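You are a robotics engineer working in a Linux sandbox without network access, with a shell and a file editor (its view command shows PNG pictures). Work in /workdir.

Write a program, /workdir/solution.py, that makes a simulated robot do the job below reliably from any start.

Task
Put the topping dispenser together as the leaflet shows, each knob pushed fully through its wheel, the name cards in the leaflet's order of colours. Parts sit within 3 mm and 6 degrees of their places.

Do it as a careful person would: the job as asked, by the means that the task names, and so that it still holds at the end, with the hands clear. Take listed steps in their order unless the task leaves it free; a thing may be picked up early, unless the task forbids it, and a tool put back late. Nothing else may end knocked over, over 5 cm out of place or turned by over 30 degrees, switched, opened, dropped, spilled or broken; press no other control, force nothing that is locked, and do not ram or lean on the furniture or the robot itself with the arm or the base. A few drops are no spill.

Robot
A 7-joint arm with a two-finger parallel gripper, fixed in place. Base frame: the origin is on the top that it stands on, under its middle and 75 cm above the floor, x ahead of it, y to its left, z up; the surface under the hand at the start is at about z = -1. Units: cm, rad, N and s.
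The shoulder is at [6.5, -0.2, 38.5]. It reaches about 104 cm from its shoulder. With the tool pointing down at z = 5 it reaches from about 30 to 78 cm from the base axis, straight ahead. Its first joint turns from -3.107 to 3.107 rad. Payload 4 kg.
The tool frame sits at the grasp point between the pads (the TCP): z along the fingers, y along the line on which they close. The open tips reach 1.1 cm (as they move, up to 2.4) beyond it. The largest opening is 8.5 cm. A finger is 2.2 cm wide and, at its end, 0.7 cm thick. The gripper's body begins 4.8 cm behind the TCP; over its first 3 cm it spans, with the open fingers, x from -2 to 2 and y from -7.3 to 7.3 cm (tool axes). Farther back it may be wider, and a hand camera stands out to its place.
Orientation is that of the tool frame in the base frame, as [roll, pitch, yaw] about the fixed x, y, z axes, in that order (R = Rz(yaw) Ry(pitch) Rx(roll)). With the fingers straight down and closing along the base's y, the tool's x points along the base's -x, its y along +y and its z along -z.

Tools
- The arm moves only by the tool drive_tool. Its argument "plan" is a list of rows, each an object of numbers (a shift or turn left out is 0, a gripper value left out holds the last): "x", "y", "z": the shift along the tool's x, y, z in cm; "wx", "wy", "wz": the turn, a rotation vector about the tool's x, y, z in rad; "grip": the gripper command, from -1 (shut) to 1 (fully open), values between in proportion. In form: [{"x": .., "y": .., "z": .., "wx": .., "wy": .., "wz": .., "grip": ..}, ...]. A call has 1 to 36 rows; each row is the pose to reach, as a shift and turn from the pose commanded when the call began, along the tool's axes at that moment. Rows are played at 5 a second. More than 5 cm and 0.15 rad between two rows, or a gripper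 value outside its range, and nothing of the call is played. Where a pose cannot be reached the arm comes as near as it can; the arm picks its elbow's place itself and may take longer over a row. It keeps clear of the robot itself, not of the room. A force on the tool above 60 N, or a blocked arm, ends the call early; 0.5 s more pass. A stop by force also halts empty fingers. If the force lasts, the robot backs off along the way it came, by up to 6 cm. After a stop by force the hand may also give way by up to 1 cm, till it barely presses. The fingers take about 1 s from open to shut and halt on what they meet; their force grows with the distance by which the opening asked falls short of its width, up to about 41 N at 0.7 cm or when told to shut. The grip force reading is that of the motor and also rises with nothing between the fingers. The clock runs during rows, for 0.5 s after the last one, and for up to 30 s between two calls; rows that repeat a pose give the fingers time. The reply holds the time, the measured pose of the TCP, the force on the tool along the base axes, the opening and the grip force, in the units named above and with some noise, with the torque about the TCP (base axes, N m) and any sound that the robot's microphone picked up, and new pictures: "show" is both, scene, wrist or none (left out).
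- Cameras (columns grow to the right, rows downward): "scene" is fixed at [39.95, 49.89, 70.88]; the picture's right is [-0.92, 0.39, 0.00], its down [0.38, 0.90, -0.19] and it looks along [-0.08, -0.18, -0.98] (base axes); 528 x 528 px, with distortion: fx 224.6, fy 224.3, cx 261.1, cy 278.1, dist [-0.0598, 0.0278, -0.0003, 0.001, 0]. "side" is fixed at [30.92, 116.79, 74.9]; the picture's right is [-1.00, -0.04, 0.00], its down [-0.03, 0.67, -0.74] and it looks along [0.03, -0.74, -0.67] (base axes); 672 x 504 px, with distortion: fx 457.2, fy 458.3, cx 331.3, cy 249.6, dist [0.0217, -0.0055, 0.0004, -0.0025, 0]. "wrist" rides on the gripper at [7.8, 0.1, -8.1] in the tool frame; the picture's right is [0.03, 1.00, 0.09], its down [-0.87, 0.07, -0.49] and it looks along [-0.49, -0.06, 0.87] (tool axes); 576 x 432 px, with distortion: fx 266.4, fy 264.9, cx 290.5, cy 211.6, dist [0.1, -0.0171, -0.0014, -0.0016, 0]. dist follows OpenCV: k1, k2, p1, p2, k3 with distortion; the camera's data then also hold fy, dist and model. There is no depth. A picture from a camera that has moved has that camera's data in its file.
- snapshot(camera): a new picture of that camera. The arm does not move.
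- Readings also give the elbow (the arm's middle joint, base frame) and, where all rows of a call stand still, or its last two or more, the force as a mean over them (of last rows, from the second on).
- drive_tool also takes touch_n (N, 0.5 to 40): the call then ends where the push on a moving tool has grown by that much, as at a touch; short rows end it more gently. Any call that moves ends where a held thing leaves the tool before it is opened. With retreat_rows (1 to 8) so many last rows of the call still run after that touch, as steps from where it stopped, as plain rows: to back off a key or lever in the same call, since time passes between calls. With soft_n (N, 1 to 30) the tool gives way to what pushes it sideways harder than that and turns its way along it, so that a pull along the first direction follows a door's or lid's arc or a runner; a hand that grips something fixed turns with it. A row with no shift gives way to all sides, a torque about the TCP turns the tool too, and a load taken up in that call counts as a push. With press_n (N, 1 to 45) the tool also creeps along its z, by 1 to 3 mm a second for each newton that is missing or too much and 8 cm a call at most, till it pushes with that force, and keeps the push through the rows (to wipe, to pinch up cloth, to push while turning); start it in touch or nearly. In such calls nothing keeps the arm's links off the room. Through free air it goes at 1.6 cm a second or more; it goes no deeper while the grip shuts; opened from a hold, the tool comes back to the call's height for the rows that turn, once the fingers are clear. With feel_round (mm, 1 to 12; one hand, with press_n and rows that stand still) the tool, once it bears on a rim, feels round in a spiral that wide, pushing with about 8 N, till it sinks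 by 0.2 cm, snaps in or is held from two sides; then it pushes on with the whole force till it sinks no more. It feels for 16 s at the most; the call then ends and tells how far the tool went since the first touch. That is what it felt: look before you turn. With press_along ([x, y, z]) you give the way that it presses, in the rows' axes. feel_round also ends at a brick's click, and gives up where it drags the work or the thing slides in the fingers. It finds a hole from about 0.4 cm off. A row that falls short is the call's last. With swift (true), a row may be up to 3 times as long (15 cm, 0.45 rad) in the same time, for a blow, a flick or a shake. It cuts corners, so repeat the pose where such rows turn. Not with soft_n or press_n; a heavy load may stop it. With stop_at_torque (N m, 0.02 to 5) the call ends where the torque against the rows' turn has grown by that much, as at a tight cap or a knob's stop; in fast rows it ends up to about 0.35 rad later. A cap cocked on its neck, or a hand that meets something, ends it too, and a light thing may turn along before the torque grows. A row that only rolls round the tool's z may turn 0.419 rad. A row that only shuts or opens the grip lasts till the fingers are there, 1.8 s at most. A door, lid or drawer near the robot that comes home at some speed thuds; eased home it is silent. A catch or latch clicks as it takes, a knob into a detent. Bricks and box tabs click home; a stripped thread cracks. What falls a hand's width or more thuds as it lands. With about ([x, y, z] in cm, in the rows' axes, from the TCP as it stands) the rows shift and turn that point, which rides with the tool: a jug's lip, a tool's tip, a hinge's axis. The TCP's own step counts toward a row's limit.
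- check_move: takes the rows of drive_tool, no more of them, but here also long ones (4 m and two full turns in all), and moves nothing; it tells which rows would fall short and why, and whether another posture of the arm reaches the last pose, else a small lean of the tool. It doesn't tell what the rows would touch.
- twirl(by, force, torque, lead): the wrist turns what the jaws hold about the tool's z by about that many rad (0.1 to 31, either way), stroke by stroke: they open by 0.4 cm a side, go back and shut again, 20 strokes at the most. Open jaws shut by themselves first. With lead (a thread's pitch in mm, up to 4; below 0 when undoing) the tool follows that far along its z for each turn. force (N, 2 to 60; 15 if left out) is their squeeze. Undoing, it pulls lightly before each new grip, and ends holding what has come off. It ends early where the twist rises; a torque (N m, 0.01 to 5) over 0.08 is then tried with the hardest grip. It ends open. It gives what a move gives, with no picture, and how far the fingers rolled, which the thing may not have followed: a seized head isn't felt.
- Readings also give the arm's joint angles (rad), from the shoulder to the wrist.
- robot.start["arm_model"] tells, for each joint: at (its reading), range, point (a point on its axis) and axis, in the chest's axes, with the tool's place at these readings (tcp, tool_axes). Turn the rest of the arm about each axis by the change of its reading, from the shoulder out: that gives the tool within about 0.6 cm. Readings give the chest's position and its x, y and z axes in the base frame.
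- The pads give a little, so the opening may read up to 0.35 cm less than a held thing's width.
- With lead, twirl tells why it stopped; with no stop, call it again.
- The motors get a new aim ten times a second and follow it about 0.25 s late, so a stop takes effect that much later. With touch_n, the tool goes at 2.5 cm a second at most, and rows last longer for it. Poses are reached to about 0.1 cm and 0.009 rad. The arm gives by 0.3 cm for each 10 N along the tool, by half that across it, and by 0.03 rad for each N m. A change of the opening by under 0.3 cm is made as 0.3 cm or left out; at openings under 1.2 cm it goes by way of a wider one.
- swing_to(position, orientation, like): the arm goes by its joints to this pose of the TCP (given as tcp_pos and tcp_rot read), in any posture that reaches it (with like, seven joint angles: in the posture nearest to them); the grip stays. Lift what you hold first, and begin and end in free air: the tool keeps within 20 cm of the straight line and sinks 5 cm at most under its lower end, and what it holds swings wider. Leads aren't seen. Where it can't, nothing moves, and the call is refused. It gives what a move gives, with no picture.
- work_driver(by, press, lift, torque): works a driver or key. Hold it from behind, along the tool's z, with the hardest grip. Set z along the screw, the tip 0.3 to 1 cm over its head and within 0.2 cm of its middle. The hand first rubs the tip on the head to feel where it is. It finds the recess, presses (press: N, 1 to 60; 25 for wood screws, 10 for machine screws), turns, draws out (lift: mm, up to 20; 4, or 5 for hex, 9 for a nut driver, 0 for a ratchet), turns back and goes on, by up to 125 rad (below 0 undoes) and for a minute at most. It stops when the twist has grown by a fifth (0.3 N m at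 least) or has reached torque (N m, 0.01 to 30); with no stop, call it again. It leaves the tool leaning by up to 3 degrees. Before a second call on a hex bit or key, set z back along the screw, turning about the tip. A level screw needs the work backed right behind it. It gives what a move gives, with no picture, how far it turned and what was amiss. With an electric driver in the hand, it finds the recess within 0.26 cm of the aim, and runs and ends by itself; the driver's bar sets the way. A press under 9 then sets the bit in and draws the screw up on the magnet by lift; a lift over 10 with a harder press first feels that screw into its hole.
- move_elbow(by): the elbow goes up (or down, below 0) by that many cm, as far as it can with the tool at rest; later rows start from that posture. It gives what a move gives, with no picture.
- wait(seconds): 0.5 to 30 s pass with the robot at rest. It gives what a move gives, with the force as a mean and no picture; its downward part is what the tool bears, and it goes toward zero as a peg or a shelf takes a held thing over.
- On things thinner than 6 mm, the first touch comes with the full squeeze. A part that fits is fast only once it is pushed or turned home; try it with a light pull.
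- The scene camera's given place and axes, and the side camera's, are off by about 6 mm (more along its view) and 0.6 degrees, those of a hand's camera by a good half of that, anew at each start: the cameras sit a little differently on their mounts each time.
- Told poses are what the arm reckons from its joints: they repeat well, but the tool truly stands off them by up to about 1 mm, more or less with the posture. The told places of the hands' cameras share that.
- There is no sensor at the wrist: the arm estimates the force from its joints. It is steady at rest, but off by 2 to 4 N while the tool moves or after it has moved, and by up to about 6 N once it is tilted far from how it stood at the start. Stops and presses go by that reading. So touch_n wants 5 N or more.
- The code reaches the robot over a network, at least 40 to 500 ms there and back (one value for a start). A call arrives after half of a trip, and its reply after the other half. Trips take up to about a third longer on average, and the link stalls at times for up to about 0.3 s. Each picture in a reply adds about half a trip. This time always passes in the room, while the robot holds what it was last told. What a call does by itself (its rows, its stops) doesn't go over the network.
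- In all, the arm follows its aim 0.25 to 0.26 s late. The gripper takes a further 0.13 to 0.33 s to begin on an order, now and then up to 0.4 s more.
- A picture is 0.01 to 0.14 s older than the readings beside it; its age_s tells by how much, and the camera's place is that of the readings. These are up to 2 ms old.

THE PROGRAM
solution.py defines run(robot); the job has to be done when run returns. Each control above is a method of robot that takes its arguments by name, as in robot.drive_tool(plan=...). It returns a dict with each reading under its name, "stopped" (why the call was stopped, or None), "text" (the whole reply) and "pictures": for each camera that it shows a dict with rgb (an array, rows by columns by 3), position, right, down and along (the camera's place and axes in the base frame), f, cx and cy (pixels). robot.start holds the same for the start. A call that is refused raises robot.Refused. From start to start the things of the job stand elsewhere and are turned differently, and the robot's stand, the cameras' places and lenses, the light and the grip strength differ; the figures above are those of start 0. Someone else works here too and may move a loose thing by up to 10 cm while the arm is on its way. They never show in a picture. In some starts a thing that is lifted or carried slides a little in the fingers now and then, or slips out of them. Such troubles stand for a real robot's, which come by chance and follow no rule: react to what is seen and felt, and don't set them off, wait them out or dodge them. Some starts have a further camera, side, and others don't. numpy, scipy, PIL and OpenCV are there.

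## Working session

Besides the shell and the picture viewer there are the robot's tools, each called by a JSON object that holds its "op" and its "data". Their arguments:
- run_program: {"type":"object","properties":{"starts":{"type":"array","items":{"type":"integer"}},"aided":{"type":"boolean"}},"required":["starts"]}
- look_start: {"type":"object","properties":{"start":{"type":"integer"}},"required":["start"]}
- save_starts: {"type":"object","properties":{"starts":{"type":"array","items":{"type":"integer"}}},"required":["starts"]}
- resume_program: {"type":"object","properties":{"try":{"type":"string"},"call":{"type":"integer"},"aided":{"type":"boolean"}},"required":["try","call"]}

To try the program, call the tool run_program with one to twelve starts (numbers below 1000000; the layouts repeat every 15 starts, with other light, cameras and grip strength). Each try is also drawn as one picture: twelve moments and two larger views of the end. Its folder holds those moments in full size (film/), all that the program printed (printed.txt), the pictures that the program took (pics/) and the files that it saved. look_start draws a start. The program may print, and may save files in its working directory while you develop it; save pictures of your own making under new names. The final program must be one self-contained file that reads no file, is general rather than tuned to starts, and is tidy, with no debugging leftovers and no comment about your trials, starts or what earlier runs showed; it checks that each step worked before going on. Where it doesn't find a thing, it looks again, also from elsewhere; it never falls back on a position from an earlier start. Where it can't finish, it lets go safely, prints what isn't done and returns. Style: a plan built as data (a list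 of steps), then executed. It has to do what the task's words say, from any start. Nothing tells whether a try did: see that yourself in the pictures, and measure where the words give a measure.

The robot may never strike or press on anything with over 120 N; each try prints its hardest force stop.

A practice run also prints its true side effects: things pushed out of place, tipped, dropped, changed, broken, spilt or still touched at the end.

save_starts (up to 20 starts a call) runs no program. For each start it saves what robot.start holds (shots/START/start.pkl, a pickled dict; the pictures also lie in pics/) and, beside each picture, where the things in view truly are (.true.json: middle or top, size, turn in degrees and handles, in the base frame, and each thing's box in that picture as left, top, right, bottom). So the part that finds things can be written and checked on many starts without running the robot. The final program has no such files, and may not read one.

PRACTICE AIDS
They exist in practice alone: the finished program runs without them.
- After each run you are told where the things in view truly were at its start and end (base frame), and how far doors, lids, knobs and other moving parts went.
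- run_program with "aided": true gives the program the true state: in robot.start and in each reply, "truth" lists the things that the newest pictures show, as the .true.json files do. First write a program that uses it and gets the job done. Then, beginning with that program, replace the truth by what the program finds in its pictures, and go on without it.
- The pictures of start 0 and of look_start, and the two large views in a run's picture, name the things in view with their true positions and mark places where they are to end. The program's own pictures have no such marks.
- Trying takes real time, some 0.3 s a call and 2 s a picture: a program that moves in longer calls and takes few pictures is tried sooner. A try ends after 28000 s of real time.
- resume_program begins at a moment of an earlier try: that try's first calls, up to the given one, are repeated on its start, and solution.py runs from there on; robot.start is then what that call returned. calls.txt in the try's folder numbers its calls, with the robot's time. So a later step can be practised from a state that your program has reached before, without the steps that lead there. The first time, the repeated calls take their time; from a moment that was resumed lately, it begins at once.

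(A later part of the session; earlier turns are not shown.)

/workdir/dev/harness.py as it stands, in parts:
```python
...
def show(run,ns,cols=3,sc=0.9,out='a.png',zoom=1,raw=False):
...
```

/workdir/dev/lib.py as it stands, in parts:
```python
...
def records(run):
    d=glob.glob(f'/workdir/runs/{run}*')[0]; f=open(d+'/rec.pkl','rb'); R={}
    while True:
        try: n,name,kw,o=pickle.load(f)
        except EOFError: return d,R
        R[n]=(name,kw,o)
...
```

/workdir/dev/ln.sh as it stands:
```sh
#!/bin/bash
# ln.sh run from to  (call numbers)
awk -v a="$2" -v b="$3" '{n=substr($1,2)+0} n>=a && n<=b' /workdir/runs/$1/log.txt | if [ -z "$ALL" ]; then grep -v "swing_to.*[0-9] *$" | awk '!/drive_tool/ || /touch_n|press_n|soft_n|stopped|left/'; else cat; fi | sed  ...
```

View /workdir/v/a.png

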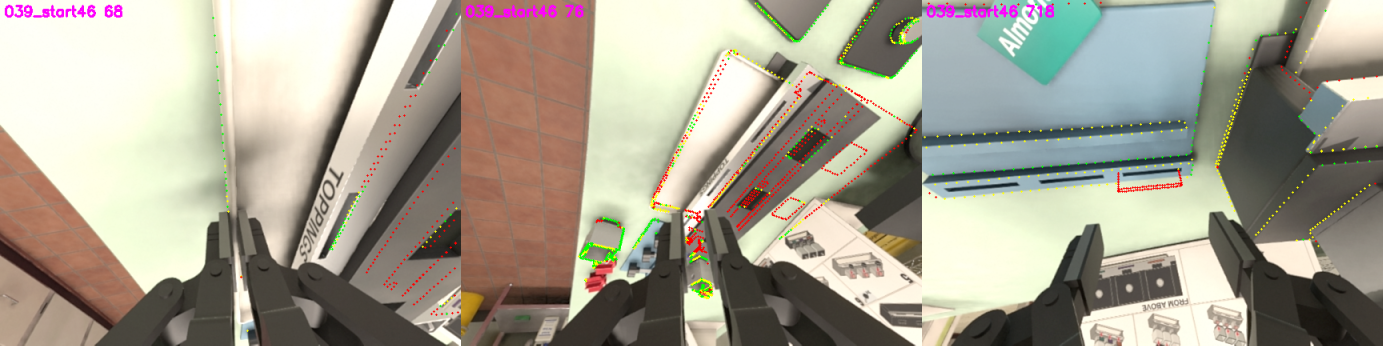

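```bash
cd /workdir; ALL=1 W=100 dev/ln.sh 039_start46 46 61 | grep -v "search"; grep "search teal" runs/039_start46/log.txt | grep -v "\[\]" | cut -c1-80
```

```text
[46 swing_to 0 [16.65 50.55 13.04] F [2.7, -2.6, 1.0] w 8.53 0 
[47 settle leaflet 0.92 0.01 -0.02 -0.07 / -0.2 0.1 0.0
[47 ('orange', 'purple', 'teal')
[47 STEP 0 crumb catcher (middle) 14:15:43
[47 take crumb catcher [50.3 18.8 -0.3] tilt 0 w 0.3
[48 2 [16.69 50.55 13.03] F [2.6, -2.6, 0.8] w 2.41 0.1 
[49 swing_to 0 [55.77 18.34 12.97] F [-0.3, -2.2, -0.9] w 2.41 0 
[50 3 t15 [55.73 18.34 9.62] F [1.1, -1.8, 0.8] w 2.41 0 
[51 settle crumb catcher 0.87 -0.05 0.05 -0.01 / -0.2 -0.1 -0.0
[52 3 t9 [55.69 18.23 2.6 ] F [-0.4, -5.5, 0.1] w 2.41 0 
[53 2 [55.68 18.25 2.65] F [-0.2, -5.6, 0.0] w 0.29 40.0 
[54 5 [55.69 18.25 5.2 ] F [0.7, -5.1, -3.7] w 0.29 40.1 
[55 held 0.85 0.01 0 0 / 0.3 -0.2 0.0
[56 swing_to 0 [48.6 19.81 5.57] F [8.2, -1.8, -1.5] w 0.58 43.3 
[57 held 0.33 0.01 -0.02 1.46 / 0.5 3.1 0.0
[57 stand 0.16 0 0 0 / 0 0.0 0.0
[58 3 t9 [46.98 20. 6.66] F [7.5, -4.4, -2.3] w 0.47 41.8 stopped in row 3: TOUCH
[59 2 [47.93 19.86 6.91] F [4.1, -5.5, -3.1] w 0.36 40.9 
[60 held 0.58 0.04 -0.02 1.07 / 0.4 8.0 -0.4
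[60 stand 0.32 0 0 0 / 0 0.0 0.0
[61 4 t9 [45.69 19.32 7.25] F [2.0, -5.8, -1.6] w 0.32 40.1 stopped in row 4: TOUCH
[45 125s]  search teal card [([37.0, 61.0, 2.0], 0.94)] cpu 73
[712 1615s]  search teal card [([35.0, 46.0, 2.0], 0.49)] cpu 139
[740 1682s]  search teal card [([35.0, 46.0, 2.0], 0.51)] cpu 142
[765 1742s]  search teal card [([35.0, 46.0, 2.0], 0.52)] cpu 145
[790 1802s]  search teal card [([35.0, 46.0, 2.0], 0.52)] cpu 147
[815 1861s]  search teal card [([35.0, 46.0, 2.0], 0.5)] cpu 150
[832 1902s]  search teal card [([36.0, 60.0, 1.0], 0.66)] cpu 158
```

```bash
cd /workdir; ALL=1 W=110 dev/ln.sh 039_start38 713 720 | grep -v "search.*\[\]";  ALL=1 W=100 dev/ln.sh 039_start38 298 348 | grep "held\|knob\|lay\|TROUB\| t8\| t9" | grep -v "\[\]"; cd dev; python - <<E
from harness import *
d,R=records('039_start38'); ns=[n for n in R if 712<n<721 and R[n][0]=='snapshot']; print(ns)
show('039_start38',[321,337,ns[-1]],3,0.8)
E
```

```text
[713 2 [31.41 64.74 4.22] F [-4.1, 0.4, -0.4] w 5.61 17.1 
[714 5 [31.48 64.74 6.72] F [0.1, -1.2, -3.0] w 5.61 16.9 
[715 held 0.82 0.12 0.01 0.13 / -0.1 -12.9 0.1
[716 6 [31.54 64.68 29.99] F [0.5, 2.0, -1.0] w 5.61 17.0 
[717 swing_to 0 [34.76 18.61 30. ] F [-0.6, 3.3, 1.2] w 5.61 17.3 
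[718 stand 0.84 -0.02 0.07 0 / 0 0.0 -0.1
[719 5 [34.67 18.6 17.55] F [-1.5, 1.1, 1.9] w 5.61 17.4 
[720 2 t15 [34.84 18.62 15.62] F [0.1, 2.2, 1.4] w 5.61 17.3 stopped in row 2: TOUCH
[720 TROUBLE in go the arm didn't get there (stopped in row 2: TOUCH
[720 lay_down [32. 64.7 0.3]
[300 held 0.77 0 0 0 / -0.2 -0.5 0.3
[300 TROUBLE in advance it has slid too far in the fingers
[300 lay_down [38.9 57.7 2.1]
[301 swing_to 0 [42.47 55.42 13.3 ] F [-0.2, 0.0, -1.9] w 0.99 0.1 the held thing left the tool; the
[301 TROUBLE in go it slipped out of the fingers
[304 measure knob (middle) 0.26 -0.12 -0.08 -0.05 / -1.4 0 -1.9
[308 measure knob (middle) 0.16 0.45 -3.09 -0.90 / 24.8 0.3 1.5
[310 measure knob (middle) 0.23 0.37 -1.06 0.02 / 9.5 -1.0 0.6
[318 search knob [([37.0, 59.0, 2.0], 0.66)] cpu 109
[318 take knob [36.8 58.7 2.1] tilt 6 w 1.95
[321 settle knob 0 0 0 0 / 0 0.0 0.0
[321 TROUBLE in grip it isn't where it was
[330 settle knob 0.79 0.01 -0.02 0.01 / -0.2 -1.3 -0.2
[330 search knob [([36.0, 57.0, 3.0], 0.62)] cpu 113
[330 take knob [36.1 57.3 2.5] tilt 8 w 1.95
[333 settle knob 0.73 -0.37 -0.07 0.02 / -1.7 -0.5 5.3
[334 3 t9 [39.87 56.58 5.57] F [-0.7, 1.1, 5.0] w 3.14 0.6 
[337 TROUBLE in see_held it can't be made out between the fingers
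[337 lay_down [36.1 57. 2.5]
[339 TROUBLE in see_held it can't be made out between the fingers
[340 9 t8 [39.88 56.61 5.65] F [-0.7, 1.9, 0.7] w 1.91 23.7 
[715, 718]
```

```bash
cd /workdir; ls; wc -l src/*.py; cat src/a_base.py src/e_arm.py src/f_kinds.py src/g_bench.py
```

```text
dev
pics
runs
shots
solution.py
src
start0
v
   104 src/a_base.py
   109 src/b_shape.py
   120 src/c_parts.py
   330 src/d_view.py
   152 src/e_arm.py
   154 src/f_kinds.py
   223 src/g_bench.py
   127 src/h_hand.py
   186 src/i_survey.py
   159 src/j_choice.py
   403 src/k_job.py
    76 src/l_run.py
  2143 total
import contextlib
import copy
import functools
import itertools
import math
from dataclasses import dataclass, field, replace

import cv2
import numpy as np
from scipy.spatial import ConvexHull
from scipy.spatial.distance import cdist
from scipy.spatial.transform import Rotation

# ----------------------------------------------------------------------------------------------
# Rigid transforms (4 x 4, cm)
# ----------------------------------------------------------------------------------------------

X, Y, Z = np.eye(3)
DEG = math.pi / 180


def rotation(vector):
    return cv2.Rodrigues(np.array(vector, float))[0]


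def rotation_vector(matrix):
    return Rotation.from_matrix(matrix).as_rotvec()


def frame(position=(0, 0, 0), axes=None):
    pose = np.eye(4)
    pose[:3, 3] = position
    if axes is not None:
        pose[:3, :3] = axes
    return pose


def shift(x=0.0, y=0.0, z=0.0):
    return frame((x, y, z))


def turn(axis, angle):
    return frame(axes=rotation(np.asarray(axis) * angle))


def inverse(pose):
    return frame(-pose[:3, :3].T @ pose[:3, 3], pose[:3, :3].T)


def apply(pose, points):
    return np.asarray(points, float) @ pose[:3, :3].T + pose[:3, 3]


def nudged(pose, step):
    """The pose after a small shift and turn along its own axes."""
    return pose @ frame(step[:3], rotation(step[3:]))


def difference(pose, other):
    """The shift and turn, along the axes of pose, that lead to other."""
    between = inverse(pose) @ other
    return np.r_[between[:3, 3], rotation_vector(between[:3, :3])]


def adjoint(pose):
    """Maps a small shift and turn along a pose's own axes to the same motion along its parent's."""
    axes = pose[:3, :3]
    return np.block([[axes, np.cross(pose[:3, 3], axes.T).T], [np.zeros((3, 3)), axes]])


def apart(pose, other):
    step = difference(pose, other)
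    return np.linalg.norm(step[:3]), np.linalg.norm(step[3:])


def moved(pose, offset):
    return frame(pose[:3, 3] + offset, pose[:3, :3])


def heading(pose):
    return math.atan2(pose[1, 0], pose[0, 0])


def wrapped(angle, period=2 * math.pi):
    return (angle + period / 2) % period - period / 2


def tilt(tool):
    """The angle between the fingers and straight down."""
    return math.acos(np.clip(-tool[2, 2], -1, 1))


def turns(axis, count):
    return [turn(axis, 2 * math.pi * k / count) for k in range(count)]


def unit(vector):
    return vector / np.maximum(np.linalg.norm(vector, axis=-1, keepdims=True), 1e-12)


def orthonormal(axes):
    left, _, right = np.linalg.svd(axes)
    return left @ right


# ----------------------------------------------------------------------------------------------
# The arm
# ----------------------------------------------------------------------------------------------

SHOULDER = np.array([6.0, 0.0, 38.5])
UPPER_ARM, FOREARM, WRIST_TO_TCP = 42.1, 31.4, 30.95
FULL_OPENING = 8.5
POINTING_DOWN = turn(X, math.pi)


class Trouble(Exception):
    """Something didn't go as planned."""


def clamp(value, low, high):
    return max(low, min(value, high))


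def joints_for(pose):
    """The joint angles for a tool pose, whatever their ranges.

    The elbow is up, but where the wrist is nearly straight it leans sideways with the tool.
    """
    out = pose[:3, 3] - WRIST_TO_TCP * pose[:3, 2] - SHOULDER
    stretch = np.linalg.norm(out)
    elbow = math.acos(clamp((stretch ** 2 - UPPER_ARM ** 2 - FOREARM ** 2) / (2 * UPPER_ARM * FOREARM), -1, 1))
    rise = math.atan2(FOREARM * math.sin(elbow), UPPER_ARM + FOREARM * math.cos(elbow))
    line = rotation(Z * math.atan2(out[1], out[0])) @ rotation(Y * math.acos(out[2] / stretch))
    down, aside, ahead = pose[:3, 2] @ line
    straightness = clamp((0.55 + elbow - rise - math.atan2(down, ahead)) / 0.35, 0, 1)
    upper = line @ rotation(Z * straightness * clamp(math.atan2(aside, down), -0.5, 0.5)) @ rotation(-Y * rise)
    wrist = rotation(-Y * elbow) @ upper.T @ pose[:3, :3] * (-1, -1, 1)
    return np.r_[ball_angles(upper, math.atan2(out[1], out[0])), elbow, ball_angles(wrist, 0)] * (1, 1, -1, 1, -1, 1, -1)


def ball_angles(axes, near):
    """The turns about z, y and z that make up a rotation, with the first of them nearest to an angle."""
    first = near + wrapped(math.atan2(axes[1, 2], axes[0, 2]) - near, math.pi)
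    rest = rotation(-Z * first) @ axes
    return first, math.atan2(rest[0, 2], rest[2, 2]), math.atan2(rest[1, 0], rest[1, 1])


def forearm_pose(joints):
    base, lift, twist, elbow = joints[:4]
    return frame(SHOULDER) @ turn(Z, base) @ turn(Y, lift) @ turn(Z, -twist) @ shift(z=UPPER_ARM) @ turn(Y, elbow)


def pose_for(joints):
    roll, bend, spin = joints[4:]
    return (forearm_pose(joints) @ shift(z=FOREARM) @ turn(Z, -roll) @ turn(Y, bend) @ turn(Z, math.pi - spin)
            @ shift(z=WRIST_TO_TCP))


def strain(joints):
    """How near a posture is to the ends of the joints' ranges; infinite beyond them."""
    base, lift, twist, elbow, roll, bend, spin = joints
    if not (abs(base) < 2.7 and abs(twist) < 1.1 and 0.25 < elbow < 2.49 and abs(roll) < (1.5 if bend > 0.2 else 0.4)
            and bend < 1.97 and abs(spin) < 2.93 and UPPER_ARM * math.sin(lift) + FOREARM * math.sin(lift + elbow) > 14):
        return math.inf
    return (max(abs(spin) - 2.4, 0) * 2 + max(0.5 - elbow, 0) * 2 + max(elbow - 2.35, 0) * 4
            + max(bend - 1.75, 0) * 3 + abs(twist))


def steps_between(pose, goal, longest):
    """Poses along the straight way to a goal, no further apart than a row may be."""
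    step = difference(pose, goal)
    count = math.ceil(max(np.linalg.norm(step[:3]) / longest, np.linalg.norm(step[3:]) / 0.14, 1))
    return [nudged(pose, step * (k + 1) / count) for k in range(count)]


def nearest_on(way, pose):
    """The pose on a way that is nearest to a pose."""
    weights, feet = np.array([1, 1, 1, 100, 100, 100]), []
    for start, end in zip(way, way[1:]):
        step = difference(start, end)
        share = difference(start, pose) @ (weights * step) / (step @ (weights * step) + 1e-9)
        feet.append(nudged(start, clamp(share, 0, 1) * step))
    return min(feet, key=lambda foot: difference(foot, pose) ** 2 @ weights, default=pose)


def sweep(start, joints, goal, count=None):
    """Pairs of a pose and its joint angles along the way to a goal on which all joints move evenly."""
    change, error = joints_for(goal) - joints, difference(pose_for(joints), start)
    count = count or math.ceil(np.abs(change) @ (14, 14, 10, 10, 6, 6, 3) + 0.01)
    return [(nudged(pose_for(joints + share * change), (1 - share) * error), joints + share * change)
            for share in np.linspace(0, 1, count + 1)[1:]]


class Arm:
    def __init__(self, robot):
        self.robot, self.grip, self.holding = robot, 1.0, False
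        self.note(robot.start)

    def note(self, reply, way=()):
        """Takes in a reply. The aim is the pose last commanded: the way's end, or where on it the tool stopped."""
        self.pose = frame(reply["tcp_pos"], Rotation.from_euler("xyz", reply["tcp_rot"]).as_matrix())
        self.opening, self.joints = reply["gripper_width"], np.array(reply["joint angles"])
        self.stopped, self.reply = reply["stopped"], reply
        self.aim = self.pose if not way else nearest_on(way, self.pose) if self.stopped else way[-1]
        if "out of reach" in reply["text"] or apart(self.aim, self.pose)[0] > 1.5:
            self.aim = self.pose
        if self.holding and self.opening < (self.grip + 1) / 2 * FULL_OPENING + 0.1:
            self.holding = False
            raise Trouble("it slipped out of the fingers")

    def sync(self):
        """In free air the tool is at its aim: corrects an aim that was misjudged at a stop."""
        if apart(self.aim, self.pose)[0] > 0.12:
            self.aim = self.pose

    def follow(self, way, longest=4.5, rest=0, **options):
        """Drives through the poses of a way and rests for some rows. False if it was stopped."""
        poses = [self.aim]
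        for goal in way:
            poses += steps_between(poses[-1], goal, longest)
        poses = poses[1:] + poses[-1:] * rest
        while poses:
            rows = [difference(self.aim, pose) for pose in poses[:36]]
            rows = list(itertools.takewhile(lambda row: np.linalg.norm(row[3:]) < 2.9, rows))
            plan = [dict(zip(("x", "y", "z", "wx", "wy", "wz"), map(float, row)), grip=self.grip) for row in rows]
            try:
                self.note(self.robot.drive_tool(plan=plan, **options), [self.aim, *poses[:len(rows)]])
            except self.robot.Refused as refusal:
                raise Trouble(f"a move was refused ({refusal})") from refusal
            (cm, rad), poses = apart(self.pose, poses[len(rows) - 1]), poses[len(rows):]
            if self.stopped or cm > 1.5 or rad > 0.1:
                return False
            poses = steps_between(self.aim, poses[0], longest) + poses[1:] if poses else []
        return True

    def set_opening(self, cm):
        self.grip, self.holding = float(clamp(2 * cm / FULL_OPENING - 1, -1, 1)), False
        self.note(self.robot.drive_tool(plan=[dict(grip=self.grip)] * 2), [self.aim] * 2)

    def close_on(self, width, squeeze):
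        self.set_opening(width - squeeze)
        self.holding = max(width - squeeze, width - 0.6, 0) + 0.1 < self.opening < width + 0.3

    def swing(self, goal):
        """Goes to a pose with all joints moving evenly. False if it was stopped."""
        count = math.ceil(abs(joints_for(goal)[0] - self.joints[0]) / 1.2 + 0.01)
        for pose, joints in sweep(self.pose, self.joints, goal, count):
            try:
                reply = self.robot.swing_to(position=pose[:3, 3].tolist(), like=joints.tolist(),
                                            orientation=Rotation.from_matrix(pose[:3, :3]).as_euler("xyz").tolist())
                self.note(reply, [pose])
            except self.robot.Refused:
                self.follow([between for between, _ in sweep(self.pose, self.joints, pose)])
            if self.stopped or apart(self.pose, pose)[0] > 1.5:
                return False
        return True

# ----------------------------------------------------------------------------------------------
# How each kind of thing lies, is taken and goes in
# ----------------------------------------------------------------------------------------------

@dataclass(eq=False)
class Grasp:
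    pose: np.ndarray  # of the tool, in the thing's frame
    width: float  # on which the fingers close
    opening: float  # with which they come
    cost: float  # 0.5 or more for a grasp that serves only to lay the thing down another way


def pinches(contact, across, width, opening, depth, leans, copies=(np.eye(4),), cost=0.0):
    """Grasps that close along across on a contact, which then lies depth behind the fingertips.

    The fingers point down, leaned about the line on which they close by each of the leans (degrees).
    """
    grasps = []
    for lean, side, copy in itertools.product(leans, (1, -1), copies):
        along = rotation(across * lean * DEG) @ -Z
        pose = frame(contact - (tip_reach(width) - depth) * along, np.c_[np.cross(side * across, along), side * across, along])
        grasps.append(Grasp(copy @ pose, width, opening, cost))
    return grasps


def pokes(contact, leans):
    """Tool poses at which the edge of the shut fingertips, leading along y, touches a contact."""
    edge = np.array([1.1, 0, tip_reach(0) - 0.45])
    return [frame(contact) @ turn(X, lean * DEG) @ turn(Z, math.pi / 2) @ POINTING_DOWN @ frame(-edge) @ side
            for lean in leans for side in turns(Z, 2)]


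def lying(shape, *attitudes):
    """Each attitude, raised so that the shape rests on z = 0."""
    return [moved(attitude, -Z * apply(attitude, shape.corners)[:, 2].min()) for attitude in attitudes]


def both(first, second):
    return [a @ b for a in first for b in second]


@dataclass(eq=False)
class Kind:
    name: str
    shape: Shape
    hull: Shape  # what others keep clear of
    yaws: range  # degrees at which a search tries it
    rests: list = field(default_factory=lambda: [np.eye(4)])  # how it can lie on the table; the usual way first
    sign: Shape = None  # what a search looks for, if not all of it
    lookalikes: list = field(default_factory=lambda: [np.eye(4)])  # turns that a search doesn't tell apart
    twins: list = field(default_factory=lambda: [np.eye(4)])  # turns that leave it as it is
    glances: int = 2  # in how many views a search tries each spot
    wobble: float = 0.3  # degrees by which it may lie off level
    margin: float = 0.4
    grasps: list = ()
    squeeze: float = 1.0  # cm by which the opening asked falls short of its width
    count: int = 3
    host: "Kind" = None
    seat: tuple = (0, 0, 0)  # its place in the host's frame
    way_in: tuple = (0, 0, 0)  # from where it is let go to where it is just free of the host
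    short: tuple = (0, 0, 0)  # from its place to where it is let go; the rest is a push
    play: float = 0.1  # its room to each side as it goes in
    standoff: float = 0.5  # the least distance from the host at which it doesn't hide it
    twist: float = 0.0  # by how much it is turned to and fro about its y axis as it goes in
    pushes: list = ()  # tool poses at which the shut fingers touch it for that push
    slack: float = math.inf  # how far it may slide out of the fingers and still be put in

    @property
    def outward(self):
        """The axis of its seat along which it comes out."""
        return unit(np.array(self.way_in, float)).round()


def nearest_twin(kind, pose, goal):
    return min(kind.twins, key=lambda twin: apart(pose @ twin, goal)[1])


def make_kinds():
    quarter, half = math.pi / 2, math.pi
    every_lean, upright = range(-180, 180, 15), np.eye(4)
    stand = Kind("stand", stand_shape(), Shape([box(17, 4.6, (0, STAND_TOP)), box(17, (-7.2, 0), (6.2, RAIL_TOP)),
                                                box(17, (-7.2, 0), (0, 0.4))]), range(0, 360, 8),
                 lookalikes=[shift(k * PITCH) for k in (0, -1, 1)], margin=0.15, count=1)
    tray = Kind("tray", tray_shape(), tray_shape(), range(0, 360, 10), margin=0.0,
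                lookalikes=[upright, shift(y=-11.2) @ turn(Z, half)], count=1)
    leaflet = Kind("leaflet", leaflet_shape(), Shape([prism([(0, 0), (15, 26.3), (20, 26.3), (20, 0)], 0, 20.7)], 2),
                   range(0, 360, 8), sign=leaflet_shape((0, 20.7), (0, 9.5)), glances=3, margin=1.0, count=1)

    catcher = Kind("crumb catcher", catcher_shape(), Shape([box(14.85, 5.6, (0, 1.6))]), range(0, 180, 6),
                   twins=turns(Z, 2), grasps=pinches(-5.45 * Y + 1.15 * Z, Y, 0.3, 2.4, 0.6, [0, -20, 20], turns(Z, 2)),
< truncated lines 370-386 >
...0 * Z, Y, 4.8, 6.4, 0.9, every_lean, cost=0.5)
                 + pinches(0 * Z, X, 4.6, 6.2, 0.9, every_lean, turns(Y, 3), cost=1.0),
                 host=chute, seat=(0, 0, AXLE_HEIGHT), way_in=(0, 0, 3.6))

    shape = knob_shape()
    knob = Kind("knob", shape, Shape([prism(polygon(1.7, 8), 1, (-4.35, -2.4)), box(0.5, (-2.4, KNOB_TIP), 0.5)]),
                range(0, 360, 12), lying(shape, turn(X, -11 * DEG), upright, turn(X, quarter)), twins=turns(Y, 6),
                lookalikes=[shift(y=KNOB_HEAD) @ turn(Z, k * 14 * DEG) @ shift(y=-KNOB_HEAD) for k in range(-3, 4)],
                wobble=2.5, margin=0.2,
                grasps=pinches(KNOB_HEAD * Y + 1.3 * Z, Y, 1.95, 3.1, 0.5, [0], turns(Y, 36))
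                + pinches(KNOB_HEAD * Y, X, 3.3, 4.9, 0.5, range(-45, 46, 15), turns(Y, 12), cost=1.0),
                host=chute, seat=(0, -2.8 - KNOB_SHOULDER, AXLE_HEIGHT), way_in=(0, -5.7, 0), twist=22 * DEG,
                slack=0.17)

    shape = hopper_shape()
    hopper = Kind("hopper", shape, Shape([box(3.25, 3.25, (0, 2)), box(4.3, 4.3, (2, HOPPER_TOP))]), range(0, 360, 15),
                  lying(shape, upright, turn(X, quarter), turn(X, half)), twins=turns(Z, 4), glances=3, margin=0.3,
                  grasps=pinches(-4.15 * Y + 10 * Z, Y, 0.3, 2.6, 1.5, range(-50, 51, 10), turns(Z, 4))
                  + pinches(0.5 * Z, X, 6.5, 8.0, 0.4, range(135, 226, 15), turns(Z, 4)[:2], cost=1.0),
                  host=chute, seat=(0, 0, CHUTE_TOP - COLLAR_DEPTH), way_in=(0, 0, COLLAR_DEPTH), standoff=3.0)

    shape = lid_shape()
    lid = Kind("lid", shape, Shape([box(4.4, 4.4, (0, 1.3)), box(1.2, 1.2, (1.3, 3.3))]), range(0, 360, 15),
               lying(shape, upright, turn(X, half - 24 * DEG)), twins=turns(Z, 4),
               grasps=pinches(2.7 * Z, X, 2.4, 4.4, 0.85, range(-56, 57, 8), turns(Z, 36)[:18]),
               host=hopper, seat=(0, 0, HOPPER_TOP - LIP), way_in=(0, 0, LIP))

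    cards = {}
    for colour, rgb in CARD_COLOURS.items():
        shape = card_shape(rgb)
        cards[colour] = Kind(colour + " card", shape, card_shape(rgb), range(0, 360, 12),
                             lying(shape, turn(X, quarter), upright), twins=turns(Z, 2), margin=0.1,
                             grasps=pinches(2.75 * Z, X, 5.6, 6.4, 0.7, range(-60, 61, 5))
                             + pinches(1.2 * Z, X, 5.6, 6.6, -0.53, (-45, 45), cost=0.4)
                             + pinches(1.7 * Z, X, 5.6, 6.6, 0.08, (-90, 90), cost=0.5), squeeze=0.3, count=1,
                             host=stand, seat=(0, SLOT_Y, RAIL_TOP - 1.2), way_in=(0, 0, 1.2), play=0.07)
    return stand, tray, leaflet, catcher, chute, wheel, knob, hopper, lid, cards


STAND, TRAY, LEAFLET, CATCHER, CHUTE, WHEEL, KNOB, HOPPER, LID, CARDS = make_kinds()
STACK, BAYS = (CHUTE, WHEEL, KNOB, HOPPER, LID), (-1, 0, 1)
BEFORE_STAND = Shape([box(17, (-14, -7), (0, 1))])
DOORSTEP = Kind("room to work in", BEFORE_STAND, BEFORE_STAND, range(0))
ROBOT_PIECES = [prism(polygon(11, 12), 2, (-2, 7)), box((-10, 12.5), (-12.5, 21.7), (7, 11)),
                prism(polygon(5.2, 8) + SHOULDER[:2], 2, (11, 33)), prism(polygon(3.5, 8) + (-4.5, 17.2), 2, (11, 90))]
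ROBOT = Kind("robot", Shape([Piece(piece.corners, finish=VAGUE) for piece in ROBOT_PIECES]), Shape(ROBOT_PIECES, 2),
             range(0), margin=0.8)

# ----------------------------------------------------------------------------------------------
# What is known to be on the table
# ----------------------------------------------------------------------------------------------

class Part(Body):
    def __init__(self, kind, pose):
        super().__init__(kind.shape, pose)
        self.kind, self.bay = kind, None

    @property
    def middle(self):
        return apply(self.place, self.kind.hull.middle)

    @property
    def corners(self):
        return apply(self.place, self.kind.hull.corners)


class Room:
    """The hulls that the hand and what it holds have to keep clear of."""

    def __init__(self, parts, floor):
        self.floor, self.hulls = floor, [part.kind.hull for part in parts]
        self.inverses = [inverse(part.place) for part in parts]
        self.margins = [part.kind.margin if part.on is None or part.kind in (HOPPER, LID) else 0.0 for part in parts]
        self.middles = np.array([apply(part.place, part.kind.hull.middle) for part in parts])
        self.radii = np.array([hull.radius for hull in self.hulls]) + self.margins
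        self.tall = [k for k, part in enumerate(parts) if part.kind is not ROBOT and part.corners[:, 2].max() > 15]

    def gap(self, pose, shape, most=2.0):
        """The least room round a shape at a pose, up to most."""
        most = min((shape.corners @ pose[2, :3]).min() + pose[2, 3] - self.floor, most)
        for k in np.flatnonzero(shape.distance(apply(inverse(pose), self.middles)) - self.radii < most):
            most = self.hulls[k].gap(shape, self.inverses[k] @ pose, most + self.margins[k]) - self.margins[k]
        return most

    def hand_gap(self, pose, opening, most=2.0):
        """The least room round the hand and the forearm, up to most."""
        forearm = apply(forearm_pose(joints_for(pose)), np.outer(np.linspace(0, FOREARM, 9), Z))
        for k in self.tall:
            most = min(self.hulls[k].distance(apply(self.inverses[k], forearm)).min() - 6, most)
        return self.gap(pose, hand_shape(round(opening, 1)), most)


@dataclass
class Region:
    """Where a search looks: in squares round some spots."""
    spots: np.ndarray
    slide: float  # half the side of a square
    rests: list = None  # how the thing lies there, if not as it usually does on the table
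    ground: list = ()
    slacks: tuple = ((0.1, 0),)  # pairs of how far its height may be off and by how many degrees it may lean


def squares(pose, x, y, slide, **more):
    """The region that covers a stretch of the table, given in the frame of a pose."""
    ticks = 2 * slide * np.arange(-8, 9)
    spots = pose[:3, 3] + np.array(list(itertools.product(ticks, ticks, [0])))
    low, high = np.transpose([span(x), span(y)]) + [[-0.7 * slide], [0.7 * slide]]
    local = apply(inverse(pose), spots)[:, :2]
    return Region(spots[((local > low) & (local < high)).all(1)], slide, **more)


class Bench:
    """The things on the table, as the pictures have shown them."""

    SURE = 0.45

    def __init__(self):
        self.parts, self.stand, self.table = [Part(ROBOT, np.eye(4))], None, -1.0
        self.headroom = 0.0  # kept over the table for things that haven't been found yet
        self.spots = np.zeros((0, 3))  # points of the table on which only things of the job have been seen
        self.foreign = np.zeros((0, 3))  # points that are taken by other things, off the table or unseen

    def add(self, part, bay=None):
        """Takes note of a part: loose, or fitted in a bay, with its frame turned as its seat's."""
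        self.parts.append(part)
        if bay is not None:
            part.pose = part.pose @ nearest_twin(part.kind, part.place, self.seat(part.kind, bay))
            part.ride(self.stand)
            part.bay = bay

    def without(self, parts):
        other = copy.copy(self)
        other.parts = [part for part in self.parts if part not in parts]
        return other

    def built_up(self):
        """The bench as it will be when the lids are on."""
        later = self.without([part for part in self.parts if part.kind in STACK])
        for kind, bay in itertools.product(STACK, BAYS):
            later.add(Part(kind, later.seat(kind, bay)), bay)
        return later

    def of(self, kind):
        return [part for part in self.parts if part.kind is kind]

    def loose(self, kind):
        return [part for part in self.of(kind) if part.on is None]

    def strays(self):
        """The loose parts that may be laid elsewhere on the table."""
        return [part for kind in (LID, CHUTE, WHEEL, HOPPER) for part in self.loose(kind)]

    def missing(self, kind):
        return kind.count - len(self.of(kind))

    def fitted(self, kind, bay):
        return next((part for part in self.of(kind) if part.bay == bay), None)

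    def host(self, kind, bay):
        return self.stand if kind.host is STAND else self.fitted(kind.host, bay)

    def seat(self, kind, bay):
        """Where a part of a kind belongs in a bay."""
        return self.host(kind, bay).place @ shift(bay * PITCH if kind.host is STAND else 0) @ frame(kind.seat)

    def off_seat(self, part):
        return difference(self.seat(part.kind, part.bay), part.place)

    def seated(self, part):
        off = self.off_seat(part)
        leaning = np.linalg.norm(off[3:] * (1, part.kind not in (WHEEL, KNOB), 1))
        return off[:3] @ part.kind.outward < 0.24 and np.linalg.norm(off[:3]) < 0.35 and leaning < 4.5 * DEG

    def reseat(self, part, off=(0,) * 6):
        """Takes a fitted part to be off its seat by a shift and turn."""
        part.pose = inverse(self.stand.pose) @ nudged(self.seat(part.kind, part.bay), off)

    def snug(self, part):
        """Brings the pose of a part that sits in its place within the play that it has there."""
        play = np.r_[0.11, 0.11, 0.03, np.array([0.25, 0.25, 2]) * DEG]
        self.reseat(part, np.clip(self.off_seat(part), -play, play))

    def room(self, *leave_out):
        return Room([part for part in self.parts if part not in leave_out], self.table + self.headroom)

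    def clutter_height(self, poses):
        """The top of the tallest loose part that someone may have moved under some tool poses."""
        way = np.array(poses)[:, :2, 3]
        return max([self.table + self.headroom] + [part.corners[:, 2].max() for part in self.parts if part.kind.host
                                                   and part.on is None and cdist(way, part.corners[:, :2]).min() < 16])

    def level(self):
        """Sets the stand level, and takes the table's height from it."""
        self.stand.pose = frame(self.stand.pose[:3, 3]) @ turn(Z, heading(self.stand.pose))
        self.table = self.stand.pose[2, 3]

    def tiles(self, x, y, size):
        """The middles of squares that cover a stretch of the table, given in the stand's frame."""
        ticks = [np.linspace(low + size / 2, high - size / 2, math.ceil((high - low) / size)) for low, high in (x, y)]
        return apply(self.stand.pose, [(a, b, 0) for k, a in enumerate(ticks[0]) for b in ticks[1][::(-1) ** k]])

    def best_views(self, views, middle, radius, count):
        """The views that show a patch nearest, steepest and least hidden."""
        def badness(view):
            sight = view.pose[:3, 3] - middle
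            return np.linalg.norm(sight) / min(unit(sight)[2], 0.9) ** 3 * (6 - 5 * view.share_seen(patch, screens))

        patch = middle + np.c_[np.vstack([polygon(radius, 10), polygon(radius / 2, 5)]), np.zeros(15)]
        screens = [part for part in self.parts if part.kind in (ROBOT, STAND, LEAFLET)]
        return sorted((view for view in views if view.shows(view.project(middle))), key=badness)[:count]

    def settle(self, part, views, height=0.1, lookalikes=(np.eye(4),), wobble=0.0):
        """Fits a loose part to some views, starting from each of some turns. Returns how well it agrees."""
        def belief(cm, degrees):
            return Belief(part, (cm, cm, height), (wobble, wobble, degrees), frame(part.middle))

        wobble = max(wobble, part.kind.wobble)
        start, guesses, outcomes = part.pose, [], [(0.0, part.pose)]
        for lookalike in lookalikes:
            part.pose = start @ lookalike
            guesses.append((seek(views, belief(0.5, min(30 / part.shape.radius, 10)), self.parts), part.pose))
        for share, part.pose in ranked(guesses)[:2]:
            if share > 0.35:
                seek(views, belief(0.25, 15 / part.shape.radius), self.parts, 8)
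                outcomes.append((fit([(view, part) for view in views], [belief(0.5, 5)], self.parts), part.pose))
        agreement, part.pose = ranked(outcomes)[0]
        return agreement

    def overlaps(self, part):
        return any(np.linalg.norm(other.middle - part.middle) < 2.2
                   or other.kind.hull.distance(apply(inverse(other.place), [part.middle]))[0] < 0
                   for other in self.parts if other is not part and other.kind is not TRAY)

    def search(self, kind, views, region, count=1):
        """Looks for things of a kind in a region, and adds up to count of them."""
        sign, slide, candidates = kind.sign or kind.shape, region.slide, []
        for spot, rest in itertools.product(region.spots if count else (), region.rests or kind.rests[:1]):
            body = Body(sign, moved(rest, (*(spot - apply(rest, sign.middle))[:2], self.table)))
            for view in self.best_views(views, apply(body.pose, sign.middle), 0.7 * (slide + sign.radius), kind.glances):
                candidates += matches(view, body, distinct_yaws(kind, rest), slide, self.parts, region.ground)
        distinct, found, added = [], [], []
        for likeness, pose in ranked(candidates):
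            if len(distinct) < 100 and not self.overlaps(Part(kind, pose)) and \
                    all(cm > 0.7 or rad > 0.2 for cm, rad in (apart(pose, other) for _, other in distinct)):
                distinct.append((likeness, pose))
        for tried, (likeness, pose) in enumerate(distinct, 1):
            nearest = self.best_views(views, apply(pose, sign.middle), sign.radius, 3) or views[:1]
            closer = matches(nearest[0], Body(sign, pose), np.arange(-1, 2) * kind.yaws.step * DEG, max(slide / 4, 1.5),
                             self.parts, region.ground)
            likeness, pose = ranked(closer or [(likeness, pose)])[0]
            for height, wobble in region.slacks:
                part = Part(kind, pose)
                agreement = self.settle(part, nearest, height, kind.lookalikes, wobble) - 0.06 * bool(wobble)
                agreement -= 0.12 * (cdist([part.middle[:2]], self.foreign[:, :2]) < 1.5).any()
                found.append((agreement ** 2 * likeness, agreement, part))
            need = 0.48 if tried == len(distinct) else 0.6 if tried >= 5 + 4 * count else 1
            for _, agreement, part in ranked(found):
                if agreement > need and not self.overlaps(part) and part not in added:
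                    added.append(part)
                    self.parts.append(part)
                    if len(added) == count:
                        return added
        return added


def distinct_yaws(kind, rest):
    """The kind's yaws, without those at which it would look as at an earlier one."""
    repeats = [rotation_vector((rest @ twin @ inverse(rest))[:3, :3]) for twin in kind.twins]
    period = min([abs(w[2]) for w in repeats if abs(w[2]) > 0.1 and math.hypot(*w[:2]) < 0.01] + [2 * math.pi])
    return [yaw * DEG for yaw in kind.yaws if yaw * DEG < period - 0.01]
```

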